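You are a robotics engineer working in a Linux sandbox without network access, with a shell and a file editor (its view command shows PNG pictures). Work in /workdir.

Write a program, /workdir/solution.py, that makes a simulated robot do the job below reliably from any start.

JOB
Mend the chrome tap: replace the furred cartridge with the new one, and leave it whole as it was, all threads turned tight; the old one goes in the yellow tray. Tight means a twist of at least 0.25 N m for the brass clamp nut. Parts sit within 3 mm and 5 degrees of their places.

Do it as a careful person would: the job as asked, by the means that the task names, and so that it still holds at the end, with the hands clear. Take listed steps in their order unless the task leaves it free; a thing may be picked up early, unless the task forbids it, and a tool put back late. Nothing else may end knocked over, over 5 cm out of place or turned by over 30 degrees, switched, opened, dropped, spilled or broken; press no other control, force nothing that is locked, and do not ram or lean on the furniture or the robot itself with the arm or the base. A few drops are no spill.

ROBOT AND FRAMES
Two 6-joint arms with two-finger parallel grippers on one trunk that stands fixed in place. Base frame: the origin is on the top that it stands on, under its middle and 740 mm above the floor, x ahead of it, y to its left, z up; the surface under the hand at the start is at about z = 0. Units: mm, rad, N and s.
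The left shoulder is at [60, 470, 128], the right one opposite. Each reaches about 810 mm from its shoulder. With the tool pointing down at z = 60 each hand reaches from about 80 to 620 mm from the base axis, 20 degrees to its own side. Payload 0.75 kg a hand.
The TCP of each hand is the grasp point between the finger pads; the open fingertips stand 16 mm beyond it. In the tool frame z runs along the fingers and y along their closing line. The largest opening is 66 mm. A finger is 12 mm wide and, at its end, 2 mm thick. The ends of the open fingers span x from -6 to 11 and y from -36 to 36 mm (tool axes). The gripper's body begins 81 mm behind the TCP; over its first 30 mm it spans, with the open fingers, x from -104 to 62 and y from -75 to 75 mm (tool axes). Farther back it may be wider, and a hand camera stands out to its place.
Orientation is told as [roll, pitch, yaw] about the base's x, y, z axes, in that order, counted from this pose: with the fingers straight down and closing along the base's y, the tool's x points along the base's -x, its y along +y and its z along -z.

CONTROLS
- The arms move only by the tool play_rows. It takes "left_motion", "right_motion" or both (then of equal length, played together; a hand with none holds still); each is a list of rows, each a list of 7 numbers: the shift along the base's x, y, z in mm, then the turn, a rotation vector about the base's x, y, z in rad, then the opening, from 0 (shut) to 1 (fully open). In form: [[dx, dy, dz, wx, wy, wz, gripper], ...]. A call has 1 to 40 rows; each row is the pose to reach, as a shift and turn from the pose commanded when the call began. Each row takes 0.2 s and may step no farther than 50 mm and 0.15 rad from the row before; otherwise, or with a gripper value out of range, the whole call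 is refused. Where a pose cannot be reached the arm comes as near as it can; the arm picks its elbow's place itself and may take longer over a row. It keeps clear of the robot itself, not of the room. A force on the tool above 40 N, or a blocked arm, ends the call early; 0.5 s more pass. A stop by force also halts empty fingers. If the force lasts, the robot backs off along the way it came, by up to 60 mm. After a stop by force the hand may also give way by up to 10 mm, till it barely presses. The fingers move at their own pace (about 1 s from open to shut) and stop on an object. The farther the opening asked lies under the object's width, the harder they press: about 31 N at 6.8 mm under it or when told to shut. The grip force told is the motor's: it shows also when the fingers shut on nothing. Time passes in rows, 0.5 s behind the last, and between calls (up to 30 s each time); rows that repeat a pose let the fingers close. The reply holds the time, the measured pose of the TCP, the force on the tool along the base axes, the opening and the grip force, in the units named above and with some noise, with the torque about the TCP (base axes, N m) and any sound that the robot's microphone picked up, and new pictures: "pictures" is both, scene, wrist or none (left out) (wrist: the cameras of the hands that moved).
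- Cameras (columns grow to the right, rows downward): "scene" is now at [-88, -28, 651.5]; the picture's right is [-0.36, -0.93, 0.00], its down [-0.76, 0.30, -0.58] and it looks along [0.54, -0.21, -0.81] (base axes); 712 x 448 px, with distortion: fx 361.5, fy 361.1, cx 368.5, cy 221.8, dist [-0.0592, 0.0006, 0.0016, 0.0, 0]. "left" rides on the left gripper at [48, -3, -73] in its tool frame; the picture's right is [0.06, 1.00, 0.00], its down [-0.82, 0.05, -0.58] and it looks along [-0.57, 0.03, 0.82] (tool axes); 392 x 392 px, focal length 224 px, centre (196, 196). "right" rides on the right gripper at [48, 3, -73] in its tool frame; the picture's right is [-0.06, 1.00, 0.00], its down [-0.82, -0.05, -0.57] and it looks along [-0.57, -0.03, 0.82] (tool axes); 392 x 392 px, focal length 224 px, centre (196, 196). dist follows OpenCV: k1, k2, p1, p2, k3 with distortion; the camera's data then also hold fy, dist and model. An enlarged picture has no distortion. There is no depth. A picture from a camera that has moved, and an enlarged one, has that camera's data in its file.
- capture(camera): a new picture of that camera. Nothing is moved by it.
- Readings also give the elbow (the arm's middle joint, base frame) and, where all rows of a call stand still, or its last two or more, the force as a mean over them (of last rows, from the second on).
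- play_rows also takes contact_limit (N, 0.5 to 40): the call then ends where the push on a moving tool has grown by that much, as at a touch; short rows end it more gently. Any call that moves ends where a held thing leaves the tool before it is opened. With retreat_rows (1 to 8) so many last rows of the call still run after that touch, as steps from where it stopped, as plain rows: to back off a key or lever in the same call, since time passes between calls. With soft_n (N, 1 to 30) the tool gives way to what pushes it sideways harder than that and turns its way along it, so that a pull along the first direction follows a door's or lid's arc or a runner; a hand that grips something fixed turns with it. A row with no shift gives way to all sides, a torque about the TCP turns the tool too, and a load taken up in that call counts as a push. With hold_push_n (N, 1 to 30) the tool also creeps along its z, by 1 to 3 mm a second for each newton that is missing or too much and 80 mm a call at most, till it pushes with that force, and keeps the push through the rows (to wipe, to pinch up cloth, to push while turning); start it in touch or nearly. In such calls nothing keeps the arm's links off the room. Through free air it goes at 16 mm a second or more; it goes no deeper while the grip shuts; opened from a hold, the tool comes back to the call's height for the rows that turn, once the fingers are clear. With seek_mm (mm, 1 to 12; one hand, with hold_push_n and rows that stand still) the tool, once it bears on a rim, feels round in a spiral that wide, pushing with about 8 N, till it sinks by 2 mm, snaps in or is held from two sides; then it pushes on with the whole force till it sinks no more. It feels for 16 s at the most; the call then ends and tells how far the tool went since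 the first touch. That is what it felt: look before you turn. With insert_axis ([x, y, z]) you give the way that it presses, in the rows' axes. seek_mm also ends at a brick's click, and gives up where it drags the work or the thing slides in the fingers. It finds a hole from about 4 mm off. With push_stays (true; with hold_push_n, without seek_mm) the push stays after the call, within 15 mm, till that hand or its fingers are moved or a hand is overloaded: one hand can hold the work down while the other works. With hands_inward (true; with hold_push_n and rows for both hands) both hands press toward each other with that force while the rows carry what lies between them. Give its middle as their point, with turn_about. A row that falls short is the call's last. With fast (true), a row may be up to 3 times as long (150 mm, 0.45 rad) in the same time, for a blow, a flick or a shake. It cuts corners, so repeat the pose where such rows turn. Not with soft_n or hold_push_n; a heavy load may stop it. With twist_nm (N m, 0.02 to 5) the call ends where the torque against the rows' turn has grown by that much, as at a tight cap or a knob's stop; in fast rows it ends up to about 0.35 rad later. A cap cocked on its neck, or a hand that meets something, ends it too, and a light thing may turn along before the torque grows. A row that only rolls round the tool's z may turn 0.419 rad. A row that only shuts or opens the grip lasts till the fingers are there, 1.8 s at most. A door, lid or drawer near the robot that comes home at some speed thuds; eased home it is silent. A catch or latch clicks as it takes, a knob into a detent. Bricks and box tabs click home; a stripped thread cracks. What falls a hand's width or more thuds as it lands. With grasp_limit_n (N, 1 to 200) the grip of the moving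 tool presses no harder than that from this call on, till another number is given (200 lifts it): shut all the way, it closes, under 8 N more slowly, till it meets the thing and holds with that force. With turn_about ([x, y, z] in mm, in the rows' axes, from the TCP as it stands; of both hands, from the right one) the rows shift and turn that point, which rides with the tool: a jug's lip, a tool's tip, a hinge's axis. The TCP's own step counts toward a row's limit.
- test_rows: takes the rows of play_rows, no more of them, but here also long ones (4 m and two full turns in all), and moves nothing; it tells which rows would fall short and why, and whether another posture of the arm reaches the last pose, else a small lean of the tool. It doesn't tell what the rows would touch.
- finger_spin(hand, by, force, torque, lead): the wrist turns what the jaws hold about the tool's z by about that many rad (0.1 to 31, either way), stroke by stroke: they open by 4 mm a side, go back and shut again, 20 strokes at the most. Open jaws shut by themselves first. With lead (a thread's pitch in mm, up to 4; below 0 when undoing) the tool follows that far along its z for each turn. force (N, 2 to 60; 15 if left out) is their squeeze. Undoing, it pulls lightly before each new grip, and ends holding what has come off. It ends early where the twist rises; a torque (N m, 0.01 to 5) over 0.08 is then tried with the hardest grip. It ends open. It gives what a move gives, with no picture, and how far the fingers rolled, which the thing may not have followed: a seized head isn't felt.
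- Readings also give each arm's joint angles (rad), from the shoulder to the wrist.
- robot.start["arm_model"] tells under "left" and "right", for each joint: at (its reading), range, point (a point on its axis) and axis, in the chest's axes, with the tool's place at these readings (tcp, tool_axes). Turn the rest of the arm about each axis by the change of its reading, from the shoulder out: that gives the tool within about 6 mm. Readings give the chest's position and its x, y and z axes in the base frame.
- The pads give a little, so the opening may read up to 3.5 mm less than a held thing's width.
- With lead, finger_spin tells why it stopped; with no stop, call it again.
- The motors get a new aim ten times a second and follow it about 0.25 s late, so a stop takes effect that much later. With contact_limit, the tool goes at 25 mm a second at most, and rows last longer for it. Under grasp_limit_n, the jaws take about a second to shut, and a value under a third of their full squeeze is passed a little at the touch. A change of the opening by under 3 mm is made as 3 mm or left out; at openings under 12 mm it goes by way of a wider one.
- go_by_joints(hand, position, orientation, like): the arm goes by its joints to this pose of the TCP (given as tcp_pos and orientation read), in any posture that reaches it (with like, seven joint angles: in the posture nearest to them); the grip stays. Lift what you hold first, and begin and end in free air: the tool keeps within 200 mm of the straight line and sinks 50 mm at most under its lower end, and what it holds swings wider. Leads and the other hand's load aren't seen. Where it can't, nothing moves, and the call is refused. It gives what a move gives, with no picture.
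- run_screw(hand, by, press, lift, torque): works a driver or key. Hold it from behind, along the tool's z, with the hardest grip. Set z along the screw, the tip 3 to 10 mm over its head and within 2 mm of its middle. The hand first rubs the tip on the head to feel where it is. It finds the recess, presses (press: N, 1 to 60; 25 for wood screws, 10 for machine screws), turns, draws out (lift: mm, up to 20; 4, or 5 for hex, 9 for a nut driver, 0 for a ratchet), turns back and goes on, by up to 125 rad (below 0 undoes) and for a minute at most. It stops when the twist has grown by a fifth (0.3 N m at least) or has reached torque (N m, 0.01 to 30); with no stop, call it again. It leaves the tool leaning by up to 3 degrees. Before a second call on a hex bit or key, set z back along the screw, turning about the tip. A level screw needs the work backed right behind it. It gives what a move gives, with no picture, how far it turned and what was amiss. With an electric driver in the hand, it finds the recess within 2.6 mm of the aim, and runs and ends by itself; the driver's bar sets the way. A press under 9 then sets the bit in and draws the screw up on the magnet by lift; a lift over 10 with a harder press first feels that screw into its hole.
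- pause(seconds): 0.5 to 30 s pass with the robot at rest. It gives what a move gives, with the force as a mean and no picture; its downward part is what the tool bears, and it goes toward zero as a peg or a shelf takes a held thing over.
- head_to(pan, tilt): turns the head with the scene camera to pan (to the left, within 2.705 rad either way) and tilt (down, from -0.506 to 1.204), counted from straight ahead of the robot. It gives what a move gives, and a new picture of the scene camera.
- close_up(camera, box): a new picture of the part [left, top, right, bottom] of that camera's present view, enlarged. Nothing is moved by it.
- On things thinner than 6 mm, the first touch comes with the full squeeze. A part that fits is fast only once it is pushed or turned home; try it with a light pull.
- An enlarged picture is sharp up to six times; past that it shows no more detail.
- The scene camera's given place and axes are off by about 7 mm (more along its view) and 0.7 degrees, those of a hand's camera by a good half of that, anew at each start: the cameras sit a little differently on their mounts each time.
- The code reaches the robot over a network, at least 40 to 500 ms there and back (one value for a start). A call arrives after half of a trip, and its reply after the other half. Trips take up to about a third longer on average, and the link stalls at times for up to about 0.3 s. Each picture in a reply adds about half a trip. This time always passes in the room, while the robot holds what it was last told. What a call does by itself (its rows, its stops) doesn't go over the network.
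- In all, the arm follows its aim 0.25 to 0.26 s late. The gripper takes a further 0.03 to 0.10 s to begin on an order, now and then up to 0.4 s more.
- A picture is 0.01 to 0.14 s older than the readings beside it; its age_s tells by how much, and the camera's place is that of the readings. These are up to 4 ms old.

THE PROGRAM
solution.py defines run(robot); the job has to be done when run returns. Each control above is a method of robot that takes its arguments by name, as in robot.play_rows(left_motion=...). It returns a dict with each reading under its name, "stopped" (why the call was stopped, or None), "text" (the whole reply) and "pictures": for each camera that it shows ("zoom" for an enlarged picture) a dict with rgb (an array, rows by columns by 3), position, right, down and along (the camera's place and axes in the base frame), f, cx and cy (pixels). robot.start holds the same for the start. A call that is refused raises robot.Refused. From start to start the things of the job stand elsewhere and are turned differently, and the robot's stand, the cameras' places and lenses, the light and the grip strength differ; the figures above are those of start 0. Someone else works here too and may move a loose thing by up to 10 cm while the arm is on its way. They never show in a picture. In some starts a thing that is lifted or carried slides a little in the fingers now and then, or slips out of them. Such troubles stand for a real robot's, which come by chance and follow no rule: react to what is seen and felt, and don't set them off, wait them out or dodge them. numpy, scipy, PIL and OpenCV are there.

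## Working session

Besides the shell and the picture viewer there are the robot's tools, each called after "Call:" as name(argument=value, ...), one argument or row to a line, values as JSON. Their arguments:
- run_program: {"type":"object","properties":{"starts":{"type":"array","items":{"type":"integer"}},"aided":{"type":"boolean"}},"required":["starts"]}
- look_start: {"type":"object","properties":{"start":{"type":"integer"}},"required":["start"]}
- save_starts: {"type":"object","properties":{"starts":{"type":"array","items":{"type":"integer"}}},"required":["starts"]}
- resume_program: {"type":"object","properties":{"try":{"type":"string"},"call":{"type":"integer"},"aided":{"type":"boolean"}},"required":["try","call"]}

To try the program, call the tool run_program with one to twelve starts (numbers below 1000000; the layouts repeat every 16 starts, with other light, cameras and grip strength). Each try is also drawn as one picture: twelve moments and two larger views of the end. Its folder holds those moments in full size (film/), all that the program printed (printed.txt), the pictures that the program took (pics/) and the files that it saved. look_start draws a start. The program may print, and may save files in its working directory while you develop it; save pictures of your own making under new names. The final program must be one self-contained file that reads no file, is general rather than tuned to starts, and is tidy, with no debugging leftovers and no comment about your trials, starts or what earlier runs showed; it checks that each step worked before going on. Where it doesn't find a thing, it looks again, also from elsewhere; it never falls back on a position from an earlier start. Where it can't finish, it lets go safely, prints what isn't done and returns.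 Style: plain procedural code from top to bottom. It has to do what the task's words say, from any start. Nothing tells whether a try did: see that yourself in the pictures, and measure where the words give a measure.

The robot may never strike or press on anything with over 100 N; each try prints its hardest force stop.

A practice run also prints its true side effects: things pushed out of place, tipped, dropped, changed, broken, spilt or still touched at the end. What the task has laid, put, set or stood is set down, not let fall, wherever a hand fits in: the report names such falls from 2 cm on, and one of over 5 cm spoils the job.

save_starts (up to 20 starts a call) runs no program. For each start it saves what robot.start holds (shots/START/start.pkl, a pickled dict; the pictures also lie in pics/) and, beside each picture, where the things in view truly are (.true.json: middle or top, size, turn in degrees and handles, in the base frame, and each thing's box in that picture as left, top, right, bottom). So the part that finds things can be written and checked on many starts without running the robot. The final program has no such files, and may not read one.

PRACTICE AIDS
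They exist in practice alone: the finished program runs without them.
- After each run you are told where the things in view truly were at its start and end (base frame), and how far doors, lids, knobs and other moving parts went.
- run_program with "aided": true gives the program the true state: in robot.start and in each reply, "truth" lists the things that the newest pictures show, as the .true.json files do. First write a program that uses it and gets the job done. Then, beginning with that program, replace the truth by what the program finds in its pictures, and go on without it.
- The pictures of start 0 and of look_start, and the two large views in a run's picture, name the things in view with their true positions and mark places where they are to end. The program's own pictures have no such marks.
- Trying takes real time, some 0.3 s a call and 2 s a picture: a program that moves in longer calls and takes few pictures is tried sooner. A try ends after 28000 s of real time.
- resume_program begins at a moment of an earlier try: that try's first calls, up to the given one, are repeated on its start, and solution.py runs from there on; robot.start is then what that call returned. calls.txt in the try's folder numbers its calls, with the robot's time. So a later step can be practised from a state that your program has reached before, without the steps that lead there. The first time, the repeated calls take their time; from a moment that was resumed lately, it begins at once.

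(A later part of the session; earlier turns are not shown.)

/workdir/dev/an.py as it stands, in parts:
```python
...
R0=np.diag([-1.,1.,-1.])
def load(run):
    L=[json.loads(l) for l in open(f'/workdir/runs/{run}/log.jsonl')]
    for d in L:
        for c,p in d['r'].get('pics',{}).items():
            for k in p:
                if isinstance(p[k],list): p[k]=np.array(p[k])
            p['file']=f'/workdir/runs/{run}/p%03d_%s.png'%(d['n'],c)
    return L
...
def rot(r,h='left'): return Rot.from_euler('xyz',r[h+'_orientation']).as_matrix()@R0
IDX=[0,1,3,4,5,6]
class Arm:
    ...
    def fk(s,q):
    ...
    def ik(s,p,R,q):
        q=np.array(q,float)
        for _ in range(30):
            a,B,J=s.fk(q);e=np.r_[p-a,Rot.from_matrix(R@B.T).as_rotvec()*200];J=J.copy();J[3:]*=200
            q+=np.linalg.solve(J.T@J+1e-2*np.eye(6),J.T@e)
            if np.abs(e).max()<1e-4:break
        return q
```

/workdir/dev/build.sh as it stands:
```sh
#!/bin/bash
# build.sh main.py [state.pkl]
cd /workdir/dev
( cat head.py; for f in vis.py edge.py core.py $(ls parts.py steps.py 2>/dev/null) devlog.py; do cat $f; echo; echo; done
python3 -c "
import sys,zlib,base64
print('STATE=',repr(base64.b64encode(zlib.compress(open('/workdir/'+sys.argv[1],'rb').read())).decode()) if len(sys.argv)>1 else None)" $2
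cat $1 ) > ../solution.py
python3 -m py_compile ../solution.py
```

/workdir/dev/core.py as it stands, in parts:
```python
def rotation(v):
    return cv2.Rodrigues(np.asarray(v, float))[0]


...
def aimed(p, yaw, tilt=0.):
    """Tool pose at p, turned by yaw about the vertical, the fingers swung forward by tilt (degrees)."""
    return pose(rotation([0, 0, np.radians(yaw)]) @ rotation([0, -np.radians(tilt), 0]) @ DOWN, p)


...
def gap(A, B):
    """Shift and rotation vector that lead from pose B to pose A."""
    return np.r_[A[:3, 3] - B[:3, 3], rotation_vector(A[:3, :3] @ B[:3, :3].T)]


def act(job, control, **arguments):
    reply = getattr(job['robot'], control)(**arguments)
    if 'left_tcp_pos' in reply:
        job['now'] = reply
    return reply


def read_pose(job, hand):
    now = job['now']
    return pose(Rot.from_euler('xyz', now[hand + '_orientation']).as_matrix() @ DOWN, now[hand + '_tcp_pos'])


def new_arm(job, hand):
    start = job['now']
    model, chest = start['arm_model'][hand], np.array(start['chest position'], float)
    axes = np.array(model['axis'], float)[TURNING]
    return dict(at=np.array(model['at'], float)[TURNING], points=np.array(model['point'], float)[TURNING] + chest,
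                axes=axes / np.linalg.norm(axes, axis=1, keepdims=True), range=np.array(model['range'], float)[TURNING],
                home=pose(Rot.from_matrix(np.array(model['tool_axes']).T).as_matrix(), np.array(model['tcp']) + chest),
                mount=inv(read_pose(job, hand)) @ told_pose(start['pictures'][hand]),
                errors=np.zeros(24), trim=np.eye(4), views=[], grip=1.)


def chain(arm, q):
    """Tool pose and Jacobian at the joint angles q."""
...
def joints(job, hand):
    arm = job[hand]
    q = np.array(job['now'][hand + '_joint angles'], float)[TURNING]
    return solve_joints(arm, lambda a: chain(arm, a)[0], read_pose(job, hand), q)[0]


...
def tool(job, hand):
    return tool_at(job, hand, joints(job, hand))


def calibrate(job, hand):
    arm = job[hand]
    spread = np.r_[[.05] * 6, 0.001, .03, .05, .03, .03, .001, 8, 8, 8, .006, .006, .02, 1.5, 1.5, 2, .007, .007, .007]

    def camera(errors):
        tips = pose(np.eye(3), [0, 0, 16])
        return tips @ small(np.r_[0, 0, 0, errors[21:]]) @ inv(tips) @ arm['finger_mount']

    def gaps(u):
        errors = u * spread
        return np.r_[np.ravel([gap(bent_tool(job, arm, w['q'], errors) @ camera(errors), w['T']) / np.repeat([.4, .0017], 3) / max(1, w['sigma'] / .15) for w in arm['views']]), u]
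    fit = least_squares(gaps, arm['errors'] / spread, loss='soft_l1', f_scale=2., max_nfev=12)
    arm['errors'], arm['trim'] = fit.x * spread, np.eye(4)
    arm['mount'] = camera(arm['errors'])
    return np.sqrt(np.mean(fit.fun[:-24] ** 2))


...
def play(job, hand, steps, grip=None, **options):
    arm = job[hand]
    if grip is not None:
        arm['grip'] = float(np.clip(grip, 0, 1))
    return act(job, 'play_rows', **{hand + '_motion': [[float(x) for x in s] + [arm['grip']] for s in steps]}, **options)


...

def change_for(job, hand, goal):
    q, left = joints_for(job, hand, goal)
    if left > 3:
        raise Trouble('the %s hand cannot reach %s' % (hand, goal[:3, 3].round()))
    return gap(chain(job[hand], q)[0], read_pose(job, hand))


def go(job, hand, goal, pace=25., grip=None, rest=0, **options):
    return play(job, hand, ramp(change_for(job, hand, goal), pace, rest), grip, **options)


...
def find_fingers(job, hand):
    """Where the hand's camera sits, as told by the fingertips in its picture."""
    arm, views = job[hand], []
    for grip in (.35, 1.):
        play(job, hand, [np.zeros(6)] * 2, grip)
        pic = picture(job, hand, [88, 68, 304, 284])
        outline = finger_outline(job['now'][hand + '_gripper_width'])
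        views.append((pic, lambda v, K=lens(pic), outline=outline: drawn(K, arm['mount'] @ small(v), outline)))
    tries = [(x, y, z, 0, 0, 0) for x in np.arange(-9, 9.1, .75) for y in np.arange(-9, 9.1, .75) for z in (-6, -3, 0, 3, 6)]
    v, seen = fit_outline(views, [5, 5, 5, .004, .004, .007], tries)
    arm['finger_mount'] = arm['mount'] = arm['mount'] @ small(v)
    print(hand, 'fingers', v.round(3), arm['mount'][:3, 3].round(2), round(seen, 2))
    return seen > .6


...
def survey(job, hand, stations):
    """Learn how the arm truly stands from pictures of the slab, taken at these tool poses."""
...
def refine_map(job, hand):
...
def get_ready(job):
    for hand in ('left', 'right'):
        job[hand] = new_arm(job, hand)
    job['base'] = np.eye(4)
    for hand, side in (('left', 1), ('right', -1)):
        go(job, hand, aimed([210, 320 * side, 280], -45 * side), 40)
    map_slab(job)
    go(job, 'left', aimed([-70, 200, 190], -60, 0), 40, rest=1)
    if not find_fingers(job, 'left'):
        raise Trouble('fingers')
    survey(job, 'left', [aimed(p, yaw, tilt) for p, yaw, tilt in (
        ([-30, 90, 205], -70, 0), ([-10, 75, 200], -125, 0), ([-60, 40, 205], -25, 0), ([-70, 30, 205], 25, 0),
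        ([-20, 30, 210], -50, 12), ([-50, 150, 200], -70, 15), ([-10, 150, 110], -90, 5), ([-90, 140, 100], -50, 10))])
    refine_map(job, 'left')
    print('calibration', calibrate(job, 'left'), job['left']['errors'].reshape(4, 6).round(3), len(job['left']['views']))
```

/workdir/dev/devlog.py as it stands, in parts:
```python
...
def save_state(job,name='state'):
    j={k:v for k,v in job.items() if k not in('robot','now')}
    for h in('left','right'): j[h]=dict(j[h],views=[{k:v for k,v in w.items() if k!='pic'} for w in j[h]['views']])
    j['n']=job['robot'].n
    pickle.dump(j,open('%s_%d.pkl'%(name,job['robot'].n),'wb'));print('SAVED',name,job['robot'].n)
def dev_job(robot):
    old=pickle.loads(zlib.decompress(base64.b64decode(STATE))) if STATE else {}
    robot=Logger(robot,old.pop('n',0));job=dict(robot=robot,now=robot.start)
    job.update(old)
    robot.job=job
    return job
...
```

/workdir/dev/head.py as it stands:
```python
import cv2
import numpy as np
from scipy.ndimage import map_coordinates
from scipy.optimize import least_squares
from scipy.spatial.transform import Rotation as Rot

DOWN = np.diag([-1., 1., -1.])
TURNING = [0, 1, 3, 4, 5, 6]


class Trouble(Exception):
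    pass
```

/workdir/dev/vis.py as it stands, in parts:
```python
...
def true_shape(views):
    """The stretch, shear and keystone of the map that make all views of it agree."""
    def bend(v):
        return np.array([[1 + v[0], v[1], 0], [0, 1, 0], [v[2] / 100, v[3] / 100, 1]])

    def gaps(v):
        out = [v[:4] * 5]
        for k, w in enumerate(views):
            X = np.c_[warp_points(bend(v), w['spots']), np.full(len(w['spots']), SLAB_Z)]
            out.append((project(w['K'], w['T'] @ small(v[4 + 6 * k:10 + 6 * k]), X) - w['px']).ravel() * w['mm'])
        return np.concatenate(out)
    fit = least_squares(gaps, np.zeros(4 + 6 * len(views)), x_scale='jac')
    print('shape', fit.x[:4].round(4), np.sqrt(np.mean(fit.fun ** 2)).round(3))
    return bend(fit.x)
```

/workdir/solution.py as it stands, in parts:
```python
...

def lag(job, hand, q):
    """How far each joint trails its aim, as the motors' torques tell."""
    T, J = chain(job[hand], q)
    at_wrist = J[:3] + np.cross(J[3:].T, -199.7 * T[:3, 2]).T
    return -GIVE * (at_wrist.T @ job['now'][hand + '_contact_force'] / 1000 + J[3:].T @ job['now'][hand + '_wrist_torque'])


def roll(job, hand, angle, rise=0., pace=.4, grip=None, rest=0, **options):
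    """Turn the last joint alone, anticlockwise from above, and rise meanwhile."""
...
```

```bash
cd /workdir/dev; cat > t12.py <<'E'
from an import *
parts=[('007_start2',1,56),('011_start2',1,22),('012_start2',79,102),('013_start2',103,999)]
L0=load('007_start2');A=Arm(L0[0]['r'])
GIVE=np.array([5,5.3,8.3,30,16,30])
def lag(r,q):
    p,R,J=A.fk(q);Jw=J[:3]+np.cross(J[3:].T,-199.7*R[:,2]).T
    return -GIVE*(Jw.T@r['left_contact_force']/1000+J[3:].T@r['left_wrist_torque'])
p=np.array(L0[0]['r']['left_tcp_pos']);R=R0.copy()
for run,a,b in parts:
  for d in load(run):
    if not a<=d['n']<=b: continue
    r=d['r']
    if d['call']=='play_rows' and 'left_motion' in d['kw']:
        m=np.array(d['kw']['left_motion'][-1]);p=p+m[:3];R=Rot.from_rotvec(m[3:6]).as_matrix()@R
    else: continue
    q=np.array(r['left_joint angles'])[IDX]
    qm=A.ik(np.array(r['left_tcp_pos']),rot(r),q)
    pa,Ra,_=A.fk(qm+lag(r,q)/1000)
    e=Rot.from_matrix(R@Ra.T).as_rotvec()*1000
    rad=pa[:2]-[60,470];rad/=np.linalg.norm(rad);t=np.array([-rad[1],rad[0]]);dp=p-pa
    if d['n']%2==0 or r['stopped']: print(run[:3],d['n'],'cmd-aim rot(rad,tan,z)',np.r_[e[:2]@rad,e[:2]@t,e[2]].round(),'pos',np.r_[dp[:2]@rad,dp[:2]@t,dp[2]].round(1),'q',q.round(2),'STOP' if r['stopped'] else '')
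E
python3 t12.py
```

```text
007 6 cmd-aim rot(rad,tan,z) [ -1. -16.  -3.] pos [ 2.8  0.4 -2.1] q [ 0.72 -0.04  1.75  0.    1.44 -0.32] 
007 8 cmd-aim rot(rad,tan,z) [  1. -14.  -0.] pos [ 3.4 -0.1 -2.1] q [ 0.72 -0.04  1.75  0.    1.43 -0.32] 
007 10 cmd-aim rot(rad,tan,z) [  3. -22.  -6.] pos [ 0.8 -0.3  2.8] q [ 0.84  0.34  1.2   0.    1.6  -0.37] 
007 12 cmd-aim rot(rad,tan,z) [ -3. -25.  -2.] pos [ 1.7 -1.6  5.3] q [ 0.79  0.46  1.02  0.1   1.7  -1.38] 
007 14 cmd-aim rot(rad,tan,z) [  4. -31.  -7.] pos [ 1.3 -1.6  5.3] q [0.92 0.46 0.99 0.08 1.74 0.5 ] 
007 16 cmd-aim rot(rad,tan,z) [  1. -18.  -6.] pos [-0.4 -3.4  4.8] q [0.95 0.46 1.01 0.07 1.71 1.4 ] 
007 18 cmd-aim rot(rad,tan,z) [  7. -30.   3.] pos [-0.7  2.2  8.8] q [0.86 0.43 1.07 0.11 1.51 0.  ] 
007 20 cmd-aim rot(rad,tan,z) [  5. -30.  -2.] pos [-1.1  1.5  4.2] q [ 0.67 -0.    1.66  0.24  1.29 -0.56] 
007 22 cmd-aim rot(rad,tan,z) [  1. -18.  -1.] pos [ 2.1 -0.5  0.6] q [ 0.64  0.22  1.67  0.18  1.23 -0.95] 
007 24 cmd-aim rot(rad,tan,z) [  7. -29.  -0.] pos [ 3.4 -0.7  4.7] q [ 0.83  0.08  1.93  0.07  1.01 -0.02] 
007 26 cmd-aim rot(rad,tan,z) [  5. -22.   8.] pos [2.9 2.3 4.1] q [0.82 0.18 1.4  0.07 1.58 0.22] 
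007 30 cmd-aim rot(rad,tan,z) [  9. -27.  -0.] pos [-1.1  0.   7.9] q [0.87 0.87 0.32 0.09 1.98 0.29] 
007 32 cmd-aim rot(rad,tan,z) [  5. -17.  -1.] pos [-1.4 -1.   4.6] q [0.87 0.79 0.6  0.08 1.8  0.28] 
007 34 cmd-aim rot(rad,tan,z) [  4. -25.   5.] pos [-1.4  0.3  6.4] q [0.87 0.77 0.59 0.08 1.81 0.28] 
011 2 cmd-aim rot(rad,tan,z) [  5. -24.   2.] pos [ 3.3  1.3 -0.7] q [0.67 0.13 1.99 0.09 1.02 0.07] 
011 3 cmd-aim rot(rad,tan,z) [ 8. -7.  1.] pos [ 2.2  1.  -9. ] q [0.66 0.19 2.01 0.09 0.95 0.06] STOP
011 10 cmd-aim rot(rad,tan,z) [  4. -29.  -1.] pos [ 1.5  0.1 -2.8] q [0.87 0.85 0.38 0.08 1.93 0.29] 
011 12 cmd-aim rot(rad,tan,z) [  5. -30.   1.] pos [-0.8  0.3 -2.1] q [0.88 0.84 0.42 0.09 1.92 0.28] 
011 16 cmd-aim rot(rad,tan,z) [  5. -25.   1.] pos [ 0.   0.  -3.8] q [0.87 0.77 0.59 0.08 1.81 0.28] 
011 18 cmd-aim rot(rad,tan,z) [  4. -21.   5.] pos [ 0.5  1.5 -4.2] q [0.87 0.74 0.75 0.08 1.68 0.28] 
012 80 cmd-aim rot(rad,tan,z) [  3. -36.   3.] pos [ 1.1  0.3 -0.2] q [0.87 0.74 0.69 0.08 1.73 0.28] 
012 82 cmd-aim rot(rad,tan,z) [  7. -24.   3.] pos [ 1.7  0.2 -4.3] q [0.87 0.79 0.51 0.08 1.87 0.28] 
012 84 cmd-aim rot(rad,tan,z) [  7. -31.  -1.] pos [ 0.1 -1.1 -3.5] q [0.75 0.4  1.13 0.09 1.66 0.16] 
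012 86 cmd-aim rot(rad,tan,z) [  8. -26.  -2.] pos [ 5.6 -0.2 -4.2] q [ 0.53  0.38  1.7   0.09  1.06 -0.08] 
012 88 cmd-aim rot(rad,tan,z) [  7. -22.  -4.] pos [ 2.9 -0.1 -7.7] q [ 0.53  0.39  1.7   0.09  1.06 -0.08] 
012 92 cmd-aim rot(rad,tan,z) [  3. -33.  -1.] pos [ 2.2 -0.3 -1.1] q [0.87 0.83 0.42 0.07 1.92 0.28] 
012 94 cmd-aim rot(rad,tan,z) [  6. -38.  -2.] pos [ 0.4 -0.1 -0.8] q [0.87 0.84 0.41 0.09 1.92 0.29] 
012 98 cmd-aim rot(rad,tan,z) [  4. -24.   0.] pos [-1.9 -0.2 -2.4] q [0.88 0.77 0.59 0.08 1.81 0.28] 
012 100 cmd-aim rot(rad,tan,z) [  7. -28.  -0.] pos [ 1.7  2.  -4.6] q [0.88 0.74 0.74 0.08 1.69 0.29] 
013 104 cmd-aim rot(rad,tan,z) [  5. -22.   1.] pos [ 1.9 -0.4 -4.7] q [0.88 0.72 0.8  0.08 1.66 0.28] 
013 106 cmd-aim rot(rad,tan,z) [  8. -13.   4.] pos [ 0.3  0.3 -7.4] q [0.88 0.72 0.79 0.09 1.66 0.28] 
013 108 cmd-aim rot(rad,tan,z) [ -3. -32.  -2.] pos [ 0.9  0.2 -1.6] q [ 0.88  0.72  0.77  0.08  1.67 -2.4 ] 
013 110 cmd-aim rot(rad,tan,z) [ -7. -21.  -0.] pos [ 0.3 -1.2 -4. ] q [ 0.88  0.72  0.81  0.08  1.64 -2.39] 
013 118 cmd-aim rot(rad,tan,z) [ -3. -20.  -3.] pos [-0.3  0.3 -3.1] q [ 0.91  0.82  0.67 -0.    1.77 -2.39] 
013 120 cmd-aim rot(rad,tan,z) [ -7. -25.   2.] pos [ 1.2  1.5 -2.2] q [ 0.88  0.71  0.8   0.08  1.65 -2.41] 
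013 122 cmd-aim rot(rad,tan,z) [ -3. -14.   8.] pos [-1.5 -1.3 -3.1] q [ 0.89  0.74  0.74  0.04  1.7  -0.81] 
013 124 cmd-aim rot(rad,tan,z) [1. 7. 3.] pos [ -1.2  -0.2 -15.1] q [0.9  0.75 0.72 0.04 1.72 0.8 ] 
013 126 cmd-aim rot(rad,tan,z) [-5. 18. 12.] pos [ -3.5   0.2 -13.4] q [0.9  0.75 0.73 0.03 1.72 2.39] 
013 128 cmd-aim rot(rad,tan,z) [ -2. -19.   2.] pos [ 0.9  1.2 -4.9] q [0.9  0.75 0.73 0.03 1.72 2.4 ] 
013 130 cmd-aim rot(rad,tan,z) [-10. -17.  -3.] pos [-0.1  2.1 -5.3] q [ 0.88  0.71  0.8   0.07  1.66 -2.4 ] 
013 132 cmd-aim rot(rad,tan,z) [ -3. -20.  -5.] pos [ 0.4  1.2 -3.7] q [ 0.88  0.7   0.82  0.09  1.64 -2.41] 
013 140 cmd-aim rot(rad,tan,z) [ -3. -21.   1.] pos [-0.2  1.8 -3.6] q [ 0.9   0.78  0.68  0.03  1.76 -2.4 ] 
013 142 cmd-aim rot(rad,tan,z) [ -5. -30.  -1.] pos [ 0.6  3.  -2.3] q [ 0.88  0.7   0.81  0.08  1.65 -2.4 ] 
013 144 cmd-aim rot(rad,tan,z) [-4. -1.  8.] pos [-2.6  0.6 -7.5] q [ 0.88  0.71  0.8   0.08  1.66 -0.82] 
013 146 cmd-aim rot(rad,tan,z) [  7. -17.   8.] pos [-0.1  1.4 -2.1] q [0.88 0.7  0.8  0.07 1.65 0.78] 
013 148 cmd-aim rot(rad,tan,z) [ -2. -18.   7.] pos [ 1.4 -0.5 -4.4] q [0.88 0.72 0.77 0.06 1.7  2.39] 
013 150 cmd-aim rot(rad,tan,z) [  3. -26.  -3.] pos [ 1.5  1.5 -1.6] q [0.88 0.72 0.76 0.06 1.7  2.4 ] 
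013 152 cmd-aim rot(rad,tan,z) [ -4. -23.  -4.] pos [ 0.5  1.8 -4.4] q [ 0.88  0.71  0.8   0.08  1.66 -2.4 ] 
013 154 cmd-aim rot(rad,tan,z) [ -7. -23.  -3.] pos [ 0.8  2.8 -2.2] q [ 0.88  0.7   0.82  0.08  1.65 -2.4 ] 
```

```bash
cd /workdir/dev
cat > t13.py <<'E'
from an import *
GIVE=np.array([5,5.3,8.3,30,16,30])
D=[]
for parts in ([('007_start2',1,56),('011_start2',1,2)],[('005_start2',1,999)],[('008_start2',1,999)],[('009_start2',1,999)],[('010_start2',1,999)]):
  L0=load(parts[0][0]);A=Arm(L0[0]['r'])
  def lag(r,q):
    p,R,J=A.fk(q);Jw=J[:3]+np.cross(J[3:].T,-199.7*R[:,2]).T
    return -GIVE*(Jw.T@r['left_contact_force']/1000+J[3:].T@r['left_wrist_torque'])
  p=np.array(L0[0]['r']['left_tcp_pos']);R=R0.copy();qp=None;done=False
  print(parts,p,L0[0]['r']['left_orientation'],L0[0]['r']['right_tcp_pos'],L0[0]['r']['right_orientation'])
  for run,a,b in parts:
   for d in load(run):
    if not a<=d['n']<=b or done: continue
    r=d['r']
    if d['call']=='go_by_joints' or r.get('stopped'): done=True;continue
    if d['call']=='play_rows' and 'left_motion' in d['kw']:
        M=np.array(d['kw']['left_motion']);m=M[-1];p=p+m[:3];R=Rot.from_rotvec(m[3:6]).as_matrix()@R
    else: continue
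    q=np.array(r['left_joint angles'])[IDX]
    qm=A.ik(np.array(r['left_tcp_pos']),rot(r),q);qc=A.ik(p,R,q)
    if qp is not None:
        pa,Ra,J=A.fk(qm);load_=-(J[:3]+np.cross(J[3:].T,-110*Ra[:,2]).T)[2]/500
        last=np.linalg.norm(M[-1,:3]-(M[-2,:3] if len(M)>1 else 0))
        D.append(np.r_[qm,qm-qp,(qc-qm)*1000,lag(r,qm),load_,last,int(run[:3]),d['n'],r['left_gripper_width'],np.linalg.norm(m[:3])])
    qp=qm
D=np.array(D);np.save('/tmp/D.npy',D);print(D.shape)
for d in D:
    if d[34]>12 and d[2]>.9: print(int(d[31]),int(d[32]),'q',d[:6].round(2),'dq',np.sign(d[6:12])*(abs(d[6:12])>.03),'e',d[12:18].round(),'lag',d[18:24].round(),'load',d[[25,26,27,28]].round(2),round(d[30]))
E
python3 t13.py | sed 's/  */ /g' | cut -c1-200 | head -60
```

```text
[('007_start2', 1, 56), ('011_start2', 1, 2)] [259.6 646.9 282.2] [-0.012, 0.016, 0.002] [268.8, -103.8, 289.7] [-0.014, 0.007, 0.004]
[('005_start2', 1, 999)] [259.6 646.9 282.2] [-0.012, 0.016, 0.002] [268.8, -103.8, 289.7] [-0.014, 0.007, 0.004]
[('008_start2', 1, 999)] [259.6 646.9 282.2] [-0.012, 0.016, 0.002] [268.8, -103.8, 289.7] [-0.014, 0.007, 0.004]
[('009_start2', 1, 999)] [259.6 646.9 282.2] [-0.012, 0.016, 0.002] [268.8, -103.8, 289.7] [-0.014, 0.007, 0.004]
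[('010_start2', 1, 999)] [259.6 646.9 282.2] [-0.012, 0.016, 0.002] [268.8, -103.8, 289.7] [-0.014, 0.007, 0.004]
(563, 35)
7 5 q [ 0.73 -0.04 1.75 -0. 1.44 -0.32] dq [-1. 1. -1. 0. -1. -1.] e [ -1. 4. -5. 4. -28. -4.] lag [ -1. 4. -14. 2. -5. -0.] load [ 0.69 0.59 0. -0. ] 0
7 10 q [ 0.84 0.34 1.2 0. 1.6 -0.37] dq [ 1. 1. -1. -0. 1. -1.] e [ 3. -7. 1. -3. -16. -5.] lag [ 1. 6. -11. 0. 5. -1.] load [ 0.91 0.6 -0. -0. ] 0
7 12 q [ 0.79 0.46 1.02 0.1 1.7 -1.38] dq [-1. 1. -1. 1. 1. -1.] e [-1. -5. -6. 7. -9. -2.] lag [-3. 7. -8. 2. 5. -0.] load [ 0.96 0.59 -0.02 -0.01] 0
7 14 q [0.92 0.46 0.99 0.07 1.74 0.5 ] dq [ 1. 0. -0. -0. 1. 1.] e [ 4. -10. 4. -6. -19. -3.] lag [-1. 9. -8. -2. 5. 1.] load [ 0.96 0.59 -0.01 -0.01] 0
7 16 q [0.95 0.46 1.01 0.07 1.72 1.39] dq [ 0. -0. 0. -0. -0. 1.] e [ 4. -23. 11. -4. -13. 2.] lag [-4. -8. 3. -3. -3. 1.] load [ 0.96 0.59 -0.01 -0.01] 0
7 18 q [0.86 0.43 1.06 0.11 1.51 0. ] dq [-1. -1. 1. 1. -1. -1.] e [ 1. -38. 16. -3. -23. -3.] lag [ 3. -13. 3. 2. -5. -1.] load [ 0.98 0.62 -0.02 0.03] 0
7 20 q [ 0.67 -0.01 1.66 0.24 1.29 -0.56] dq [-1. -1. 1. 1. -1. -1.] e [ -3. -34. 25. 5. -28. -13.] lag [ 1. -11. 8. 3. -5. -1.] load [ 0.75 0.63 -0.04 0.03] 0
7 22 q [ 0.64 0.22 1.67 0.18 1.23 -0.95] dq [-1. 1. 0. -1. -1. -1.] e [ -0. -0. -6. -0. -23. -5.] lag [ -1. 5. -12. -2. -5. -2.] load [ 0.82 0.58 -0.03 0. ] 0
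7 24 q [ 0.83 0.08 1.93 0.07 1.01 -0.02] dq [ 1. -1. 1. -1. -1. 1.] e [ 7. -23. 11. -10. -23. 8.] lag [ 1. -10. 9. -2. -4. 1.] load [ 0.73 0.57 -0.01 0.02] 0
7 26 q [0.82 0.17 1.4 0.07 1.58 0.21] dq [-0. 1. -1. -0. 1. 1.] e [ -4. 1. -15. -2. -7. 3.] lag [-0. 6. -9. 2. 4. -1.] load [ 0.82 0.6 -0.01 -0. ] 23
11 1 q [0.76 0.13 1.51 0.09 1.55 0.17] dq [-1. -1. 1. -0. -1. -1.] e [ 4. -29. 12. -4. -20. 0.] lag [ -2. -15. 3. 4. -5. 1.] load [ 0.79 0.59 -0.02 -0.01] 23
11 2 q [0.67 0.13 1.99 0.09 1.03 0.07] dq [-1. 0. 1. -0. -1. -1.] e [ -1. 1. 13. -1. -32. -0.] lag [ 1. 4. 6. 1. -4. -0.] load [ 0.71 0.51 -0.01 -0. ] 23
5 4 q [0.92 0.42 1.07 0.01 1.65 0.05] dq [-1. 1. -1. 1. 1. -1.] e [ 2. -0. -10. -2. -9. -0.] lag [ -2. 5. -11. 1. 4. 0.] load [ 0.95 0.6 -0. 0. ] 20
5 7 q [ 0.92 0.44 1.04 -0.01 1.5 0.05] dq [ 0. 0. -0. -0. -1. 0.] e [ 5. -15. 11. -7. -34. -0.] lag [ 1. 6. -10. -1. -5. 0.] load [0.99 0.63 0. 0.03] 18
5 10 q [ 0.93 0.48 0.99 -0.01 1.42 0.05] dq [ 0. 1. -1. -0. -1. 0.] e [ -4. -19. 15. -4. -29. -2.] lag [ -3. 7. -10. -2. -4. 0.] load [1.02 0.64 0. 0.05] 25
5 19 q [ 0.87 0.47 1.07 0. 1.61 -0.36] dq [ 0. -1. 1. -1. 1. 1.] e [ 5. -35. 15. -9. -12. 7.] lag [ -0. -15. 8. -2. 5. 1.] load [ 0.97 0.6 -0. -0. ] 22
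5 23 q [ 0.88 0.44 1.06 -0.01 1.63 0.53] dq [-0. 0. 1. 0. -1. -0.] e [ -1. -14. 19. -1. -22. -5.] lag [-0. 5. 10. 2. -4. 1.] load [0.96 0.6 0. 0. ] 13
5 28 q [ 1.01 0.49 0.96 -0.02 1.73 1.01] dq [ 1. 1. -1. -0. 1. 1.] e [ 3. -10. 1. -5. -13. 1.] lag [-1. 4. -5. -0. -4. 0.] load [ 0.98 0.59 0. -0.01] 4
5 37 q [ 0.73 0.02 1.67 0.1 1.35 -0.5 ] dq [-1. -1. 1. 1. -1. -1.] e [ 1. -29. 18. 2. -25. -8.] lag [ -1. -10. 9. 2. -5. 1.] load [ 0.75 0.62 -0.02 0.02] 9
5 40 q [ 0.75 0.01 1.9 0.09 1.05 -0.51] dq [ 0. 1. 1. -0. -1. -0.] e [ 3. -2. 13. 1. -27. -1.] lag [ 0. 5. 10. 1. -5. -0.] load [ 0.72 0.59 -0.01 0.03] 20
5 43 q [ 0.64 0.22 1.67 0.16 1.15 -0.99] dq [-1. 1. -1. 1. 1. -1.] e [ -1. 3. -14. 7. -6. -7.] lag [ 0. 7. -11. 1. 5. 1.] load [ 0.83 0.59 -0.02 0.02] 21
5 46 q [ 0.85 -0.09 2.22 -0.01 0.77 -0.02] dq [ 1. -1. 1. -1. -1. 1.] e [ 3. -14. 15. -11. -31. 5.] lag [-0. -8. 8. -2. -4. -1.] load [0.62 0.55 0. 0.04] 20
5 49 q [ 0.84 -0.23 1.96 0.01 1.17 -0.04] dq [-0. -1. -1. 0. 1. -0.] e [ 0. -26. 3. -3. -16. 4.] lag [ -1. -9. -13. 2. 4. -0.] load [ 0.61 0.64 -0. 0.04] 24
5 52 q [ 1.31 0.52 0.92 -0.24 1.54 0.95] dq [ 1. 1. -1. -1. 1. 1.] e [ 4. -9. 5. -15. -13. 11.] lag [-1. 7. -8. -3. 4. -0.] load [1.02 0.62 0.04 0.03] 23
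5 55 q [ 1.3 0.53 1.2 -0.22 1.27 1. ] dq [-0. -0. 1. 0. -1. 1.] e [ -4. -15. -2. -5. -14. 3.] lag [ -1. -10. 7. 3. -4. 1.] load [1.02 0.62 0.04 0.02] 20
5 58 q [ 1.3 0.53 0.91 -0.21 1.53 0.94] dq [-0. -0. -1. 0. 1. -1.] e [ 3. -9. -19. -12. -2. 5.] lag [ 0. -4. -11. 2. 4. 0.] load [1.03 0.62 0.04 0.03] 21
5 61 q [0.92 0.43 1.06 0. 1.32 0.05] dq [-1. -1. 1. 1. -1. -1.] e [ 4. -33. 13. -2. -30. -6.] lag [ 1. -10. -11. 2. -5. 1.] load [ 1.01 0.66 -0. 0.06] 24
5 67 q [ 0.92 0.37 1.17 -0.02 1.32 0.05] dq [ 0. -1. 1. -0. 0. 0.] e [ 2. -44. 40. -5. -34. 4.] lag [ 2. -14. 7. 1. 1. 0.] load [0.98 0.65 0. 0.05] 17
8 2 q [ 0.84 0.17 1.55 -0.01 1.43 -0.03] dq [ 0. 0. 0. -0. -1. 0.] e [ 4. -15. 24. -5. -27. -1.] lag [-1. 5. 9. -0. -4. 0.] load [ 0.81 0.59 0. -0. ] 20
8 8 q [ 0.81 0.17 1.55 -0.01 1.5 0.03] dq [-0. 0. -0. -0. 1. 1.] e [ -2. -24. 8. -9. -11. 3.] lag [-0. -8. 6. -2. 5. -0.] load [ 0.8 0.58 0. -0.01] 21
8 10 q [0.85 0.16 1.55 0.02 1.47 0.02] dq [ 0. -0. -0. 1. -0. -0.] e [ 2. -26. 4. 0. -19. -3.] lag [ 1. -14. -4. 1. -2. 0.] load [ 0.8 0.59 -0. -0.01] 4
8 12 q [ 0.84 0.14 1.55 0.01 1.41 -0.02] dq [-0. -0. 0. -0. -1. -1.] e [ -4. -27. 12. -3. -21. -5.] lag [ 0. -12. 8. -2. -4. -1.] load [ 0.8 0.6 -0. 0.01] 3
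8 14 q [ 0.84 0.13 1.55 -0.01 1.42 -0.05] dq [ 0. 0. 0. -0. 0. 0.] e [ 4. -7. 12. -3. -12. 1.] lag [ 4. 7. 9. -2. 4. -1.] load [0.8 0.6 0. 0.01] 13
8 16 q [ 0.85 0.15 1.54 -0.06 1.41 -0.06] dq [-0. 0. -1. -1. 0. -0.] e [ 1. -5. -3. -5. -13. 0.] lag [ 1. 4. -11. -3. 5. -1.] load [0.81 0.6 0.01 0.01] 15
8 19 q [ 0.85 0.18 1.45 -0.03 1.49 -0.06] dq [ 0. 0. -1. 0. 1. -0.] e [ 3. -5. -4. -0. -12. -0.] lag [ -2. 3. -13. 3. 4. 0.] load [0.83 0.6 0. 0. ] 18
8 20 q [ 0.85 0.18 1.48 -0.02 1.47 -0.06] dq [-0. 0. 0. 0. -0. -0.] e [ -3. -8. 17. 3. -23. 1.] lag [-1. 2. 6. 2. -5. 0.] load [0.82 0.6 0. 0. ] 4
8 23 q [ 0.88 0.18 1.52 -0.03 1.5 -0.16] dq [ 0. -0. 0. -0. 1. -1.] e [ 2. -10. 13. -2. -20. -3.] lag [ 0. 8. 1. 0. 5. -0.] load [ 0.81 0.58 0. -0.01] 2
8 26 q [ 0.86 0.18 1.55 -0.01 1.44 -0.1 ] dq [-0. 0. 0. 0. -0. 0.] e [ -3. -16. 18. 1. -24. 2.] lag [-1. -1. 9. 2. -5. 2.] load [ 0.81 0.59 0. -0.01] 13
8 27 q [ 0.89 0.18 1.53 -0.01 1.43 -0.04] dq [ 0. -0. -0. 0. -0. 1.] e [ 1. -21. 6. -2. -28. 2.] lag [ 2. -6. -12. -2. -4. -1.] load [ 0.82 0.59 0. -0. ] 20
8 28 q [0.87 0.18 1.51 0.01 1.38 0.01] dq [-0. 0. -0. 0. -1. 1.] e [ 1. -24. 1. -0. -33. 3.] lag [ -0. -8. -10. 2. -5. 0.] load [ 0.84 0.61 -0. 0.01] 23
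8 32 q [ 0.84 0.17 1.51 -0.01 1.41 -0.01] dq [-0. -0. -0. -0. 0. -0.] e [ 4. -12. 7. -7. -18. 7.] lag [ 1. 3. -3. -2. 5. -1.] load [0.83 0.61 0. 0.01] 4
8 33 q [ 0.84 0.17 1.51 -0.04 1.41 -0.05] dq [-0. 0. 0. -1. -0. -1.] e [ 1. -9. 16. -10. -24. 3.] lag [ 0. 2. 9. -3. -5. -2.] load [0.82 0.61 0.01 0.01] 3
8 34 q [ 0.84 0.15 1.48 0.05 1.41 -0.04] dq [ 0. -0. -1. 1. 0. 0.] e [ 2. -28. -1. -1. -19. -0.] lag [ -0. -14. -14. 1. 1. -0.] load [ 0.83 0.62 -0.01 0.02] 4
8 35 q [ 0.84 0.15 1.5 0.03 1.41 -0.04] dq [ 0. -0. 0. -0. 0. -0.] e [ 2. -17. 8. -3. -11. -2.] lag [ 1. -6. 9. -2. 2. -1.] load [ 0.82 0.61 -0.01 0.01] 17
8 38 q [ 0.83 0.15 1.46 -0.01 1.45 -0.02] dq [-0. 0. -1. -0. 1. -0.] e [ -0. -6. -8. -6. -12. -3.] lag [ 1. 7. -9. -3. 4. -1.] load [0.82 0.61 0. 0.02] 20
8 39 q [ 0.82 0.17 1.52 0.02 1.56 -0.01] dq [-0. 0. 1. 0. 1. 0.] e [ -8. -8. 18. 2. -11. -5.] lag [-0. 6. 10. 2. 5. -1.] load [ 0.8 0.58 -0. -0.02] 17
8 42 q [ 0.83 0.17 1.52 0.09 1.49 -0.05] dq [ 0. -0. -0. 1. -0. -1.] e [ 5. -8. -4. 0. -13. -4.] lag [ 2. 7. -10. 3. 4. -0.] load [ 0.81 0.59 -0.02 -0.01] 4
8 45 q [0.82 0.17 1.44 0.06 1.45 0.03] dq [-0. 0. -1. -0. -1. 1.] e [ -0. -9. 0. -6. -21. 5.] lag [-2. 3. -5. -2. -5. -1.] load [ 0.83 0.61 -0.01 0.01] 4
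8 46 q [0.83 0.17 1.47 0.02 1.45 0.02] dq [ 0. -0. 1. -1. 0. -0.] e [ 3. -25. 17. -10. -17. -2.] lag [ 1. -10. 9. -3. 5. 0.] load [ 0.83 0.61 -0. 0.01] 16
8 47 q [0.85 0.17 1.54 0.04 1.42 0.01] dq [ 0. -0. 1. 0. -0. -0.] e [ -3. -26. 11. 1. -18. -8.] lag [ 0. -12. 8. 3. -4. -1.] load [ 0.81 0.6 -0.01 0. ] 22
8 48 q [ 0.84 0.16 1.52 0.09 1.39 -0.01] dq [-0. -0. -0. 1. -1. -0.] e [ -4. -20. -6. 0. -22. -9.] lag [ -2. -5. -11. 2. -5. -0.] load [ 0.83 0.61 -0.02 0.01] 23
8 54 q [ 0.84 0.16 1.48 0.04 1.36 -0.14] dq [ 0. 0. -1. 1. -0. -1.] e [ 3. -11. 4. -2. -25. -2.] lag [-0. 8. -9. 2. -4. -0.] load [ 0.84 0.62 -0.01 0.03] 4
8 55 q [ 0.85 0.16 1.49 0. 1.41 -0.1 ] dq [ 0. 0. 0. -1. 1. 1.] e [ -1. -14. 25. -3. -21. -3.] lag [ 1. 6. 5. -2. 5. 0.] load [ 0.83 0.61 -0. 0.01] 23
8 60 q [ 0.85 0.17 1.52 0.02 1.3 -0.1 ] dq [ 0. -0. -1. 1. -1. -1.] e [ 4. -26. -0. -2. -28. -1.] lag [ 2. -9. -12. 2. -5. -0.] load [ 0.84 0.62 -0. 0.03] 19
```

```bash
cd /workdir/dev; cat > t14.py <<'E'
import numpy as np
np.set_printoptions(precision=2,suppress=True,linewidth=200)
D=np.load('/tmp/D.npy')
for j in range(6):
    for name,sel in (('big',abs(D[:,6+j])>.04),('mid',(abs(D[:,6+j])>.008)&(abs(D[:,6+j])<.04))):
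        s=sel&(D[:,2]>.85)
        A=np.c_[np.ones(s.sum()),np.sign(D[s,6+j])];y=D[s,12+j]
        c=np.linalg.lstsq(A,y,rcond=None)[0];r=y-A@c
        A2=np.c_[np.ones(s.sum()),D[s,18+j]];c2=np.linalg.lstsq(A2,y,rcond=None)[0]
        A3=np.c_[np.ones(s.sum()),np.sign(D[s,6+j])];c3=np.linalg.lstsq(A3,D[s,18+j],rcond=None)[0]
        print(j+1,name,s.sum(),'e~sign',c,r.std().round(1),' e~lag',c2,(y-A2@c2).std().round(1),' lag~sign',c3,(D[s,18+j]-A3@c3).std().round(1))
# residual correlation
s=D[:,2]>.85
r=D[s,12:18]-D[s,18:24];r-=r.mean(0);print(r.std(0));print(np.corrcoef(r.T));print('autocorr',[np.corrcoef(r[1:,j],r[:-1,j])[0,1].round(2) for j in range(6)])
for lo,hi in ((0,.01),(.01,1.5),(1.5,4),(4,10),(10,30),(30,999)):
    t=s[1:]&s[:-1]&(D[1:,34]>=lo)&(D[1:,34]<hi);R=D[:,12:18]-D[:,18:24]
    print(lo,hi,t.sum(),(R[1:]-R[:-1])[t].std(0),(D[1:,12:18]-D[:-1,12:18])[t].std(0))
E
python3 t14.py
```

```text
1 big 19 e~sign [1.82 1.44] 2.1  e~lag [1.62 0.15] 2.5  lag~sign [-0.17  0.2 ] 1.4
1 mid 84 e~sign [2.85 2.9 ] 6.4  e~lag [1.39 2.2 ] 3.3  lag~sign [0.65 1.04] 2.6
2 big 20 e~sign [-15.85  13.31] 6.2  e~lag [-11.72   1.55] 5.6  lag~sign [-2.66  8.55] 1.8
2 mid 46 e~sign [-19.93  12.62] 7.9  e~lag [-17.37   1.2 ] 6.4  lag~sign [-2.06  9.68] 5.6
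3 big 59 e~sign [7.63 6.41] 8.6  e~lag [8.29 0.66] 8.7  lag~sign [-0.98  8.43] 4.0
3 mid 72 e~sign [9.88 5.52] 7.9  e~lag [10.88  0.68] 7.1  lag~sign [-1.42  7.83] 5.4
4 big 38 e~sign [-2.55  4.69] 3.8  e~lag [-1.67  0.72] 5.5  lag~sign [-0.79  2.48] 2.5
4 mid 92 e~sign [-3.1   2.33] 3.0  e~lag [-3.26  0.09] 3.8  lag~sign [-0.69  2.17] 2.8
5 big 67 e~sign [-19.34   5.75] 5.1  e~lag [-18.98   1.3 ] 5.4  lag~sign [-0.29  3.91] 1.6
5 mid 84 e~sign [-19.17   4.12] 5.9  e~lag [-19.21   1.  ] 5.8  lag~sign [0.03 4.04] 1.6
6 big 65 e~sign [0.19 3.07] 4.8  e~lag [-0.25  1.9 ] 5.0  lag~sign [0.21 0.06] 1.5
6 mid 71 e~sign [-0.78  1.57] 4.7  e~lag [-0.44  2.65] 4.2  lag~sign [-0.11  0.12] 1.0
[5.21 6.44 7.91 5.36 5.45 4.5 ]
[[ 1.   -0.26 -0.14  0.56 -0.1   0.22]
 [-0.26  1.   -0.6  -0.17  0.52 -0.05]
 [-0.14 -0.6   1.   -0.23 -0.76 -0.07]
 [ 0.56 -0.17 -0.23  1.   -0.08 -0.23]
 [-0.1   0.52 -0.76 -0.08  1.   -0.01]
 [ 0.22 -0.05 -0.07 -0.23 -0.01  1.  ]]
autocorr [np.float64(0.52), np.float64(0.61), np.float64(0.4), np.float64(0.41), np.float64(0.34), np.float64(0.11)]
0 0.01 2 [2.02 2.02 1.28 0.99 1.89 3.52] [0.44 0.08 0.4  2.88 1.72 1.84]
0.01 1.5 34 [2.19 3.11 4.86 1.38 3.47 2.34] [1.72 5.24 5.   2.   3.11 2.23]
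1.5 4 14 [ 3.37  6.3  10.58  4.79  8.09  6.38] [ 3.8  10.8  13.52  6.2  11.01  6.06]
4 10 39 [4.74 4.29 6.9  3.48 6.57 5.22] [6.03 9.12 9.6  4.81 8.51 5.54]
10 30 84 [5.58 4.99 9.07 6.86 5.66 6.22] [ 8.27 12.09 10.94  5.37  7.23  7.36]
30 999 44 [6.39 7.86 9.21 7.11 7.09 7.86] [ 8.67 15.75 13.46  7.06 10.36  8.63]
```

```bash
cd /workdir/dev
python3 - <<'E'
s=open('core.py').read()
s=s.replace("errors=np.zeros(24), trim=np.eye(4), views=[], grip=1.)","errors=np.zeros(24), trim=np.eye(4), views=[], grip=1., told=DOWN)")
s=s.replace("""    return act(job, 'play_rows', **{hand + '_motion': [[float(x) for x in s] + [arm['grip']] for s in steps]}, **options)
""","""    before = read_pose(job, hand)
    reply = act(job, 'play_rows', **{hand + '_motion': [[float(x) for x in s] + [arm['grip']] for s in steps]}, **options)
    turn = steps[-1][3:]
    if reply['stopped']:
        turn = turn * np.clip(gap(read_pose(job, hand), before)[3:] @ turn / (turn @ turn + 1e-9), 0, 1)
    arm['told'] = rotation(turn) @ arm['told']
    return reply
""")
s=s.replace("""    return gap(chain(job[hand], q)[0], read_pose(job, hand))
""","""    now = joints(job, hand)
    moving = np.clip((q - now) / .04, -1, 1)
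    q = q + FRICTION * moving - np.abs(moving) * np.clip(lag(job, hand, now), -FRICTION, FRICTION)
    return gap(chain(job[hand], q)[0], read_pose(job, hand))
""")
s=s.replace("""def change_for(""",'''def lag(job, hand, q):
    """How far friction holds each joint behind its aim, as the motors' torques tell."""
    T, J = chain(job[hand], q)
    at_wrist = J[:3] + np.cross(J[3:].T, -199.7 * T[:3, 2]).T
    return -GIVE * (at_wrist.T @ job['now'][hand + '_contact_force'] / 1000 + J[3:].T @ job['now'][hand + '_wrist_torque'])


def change_for(''')
s=s.replace("1.5, 1.5, 2, .007","6, 6, 2, .007")
s=s.replace("    print(hand, 'fingers', v.round(3), arm['mount'][:3, 3].round(2), round(seen, 2))\n","    print(hand, 'fingers', v.round(3), round(seen, 2))\n")
i=s.index("    go(job, 'left', aimed([-70, 200, 190], -60, 0), 40, rest=1)")
s=s[:i]+'''    for hand, side in (('left', 1), ('right', -1)):
        go(job, hand, aimed([-100, 200 * side, 200], -60 * side, 0), 40, rest=1)
        if not find_fingers(job, hand):
            raise Trouble('fingers')
        survey(job, hand, [aimed(*station) for station in STATIONS[hand]])
        if hand == 'left':
            refine_map(job, hand)
        print('calibration', hand, round(calibrate(job, hand), 2), job[hand]['errors'].round(3), len(job[hand]['views']))
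        go(job, hand, aimed([-130, 230 * side, 220], -45 * side), 40)
'''
open('core.py','w').write(s)
s=open('vis.py').read()
s=s.replace("    print('shape', fit.x[:4].round(4), np.sqrt(np.mean(fit.fun ** 2)).round(3))\n","")
open('vis.py','w').write(s)
s=open('head.py').read()
s=s.replace("TURNING = [0, 1, 3, 4, 5, 6]\n","""TURNING = [0, 1, 3, 4, 5, 6]
FRICTION = np.array([1.5, 12, 7, 4, 5, 3]) / 1000
GIVE = np.array([5, 6.5, 6.5, 30, 19, 30]) / 1000
STATIONS = dict(
    left=[([-30, 90, 205], -70, 0), ([-10, 75, 200], -125, 0), ([-60, 40, 205], -25, 0), ([-70, 30, 205], 25, 0),
          ([-20, 30, 210], -50, 12), ([-50, 150, 200], -70, 15), ([-10, 150, 110], -90, 5), ([-90, 140, 100], -50, 10)],
    right=[([-60, -110, 200], 60, 0), ([-30, -115, 190], 120, 0), ([-110, -70, 205], 5, 0), ([-50, -120, 200], 65, 15),
           ([-60, -150, 150], 70, 5), ([-120, -110, 140], 40, 0)])
""")
open('head.py','w').write(s)
E
cat > parts.py <<'E'
def roll(job, hand, angle, rise=0., pace=.4, grip=None, rest=0, **options):
    """Turn the last joint alone, anticlockwise from above, and rise meanwhile."""
    axis = -job[hand]['told'][:, 2]
    n = int(np.ceil(abs(angle) / pace))
    return play(job, hand, [np.r_[axis * rise, axis * angle] * min(1, (i + 1) / n) for i in range(n + rest)], grip, **options)


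def settle(job, hand, goal, within=1., times=4, pace=25., **options):
    for _ in range(times):
        go(job, hand, goal, pace, **options)
        miss = gap(goal, tool(job, hand))
        if np.linalg.norm(miss[:2]) < within and abs(miss[2]) < 2 * within:
            break
    return miss
E
cat > e9.py <<'E'
def run(robot):
    job=dev_job(robot)
    get_ready(job);print(job['base'][:3,3]);save_state(job)
E
./build.sh e9.py
```

```text
(no output)
```

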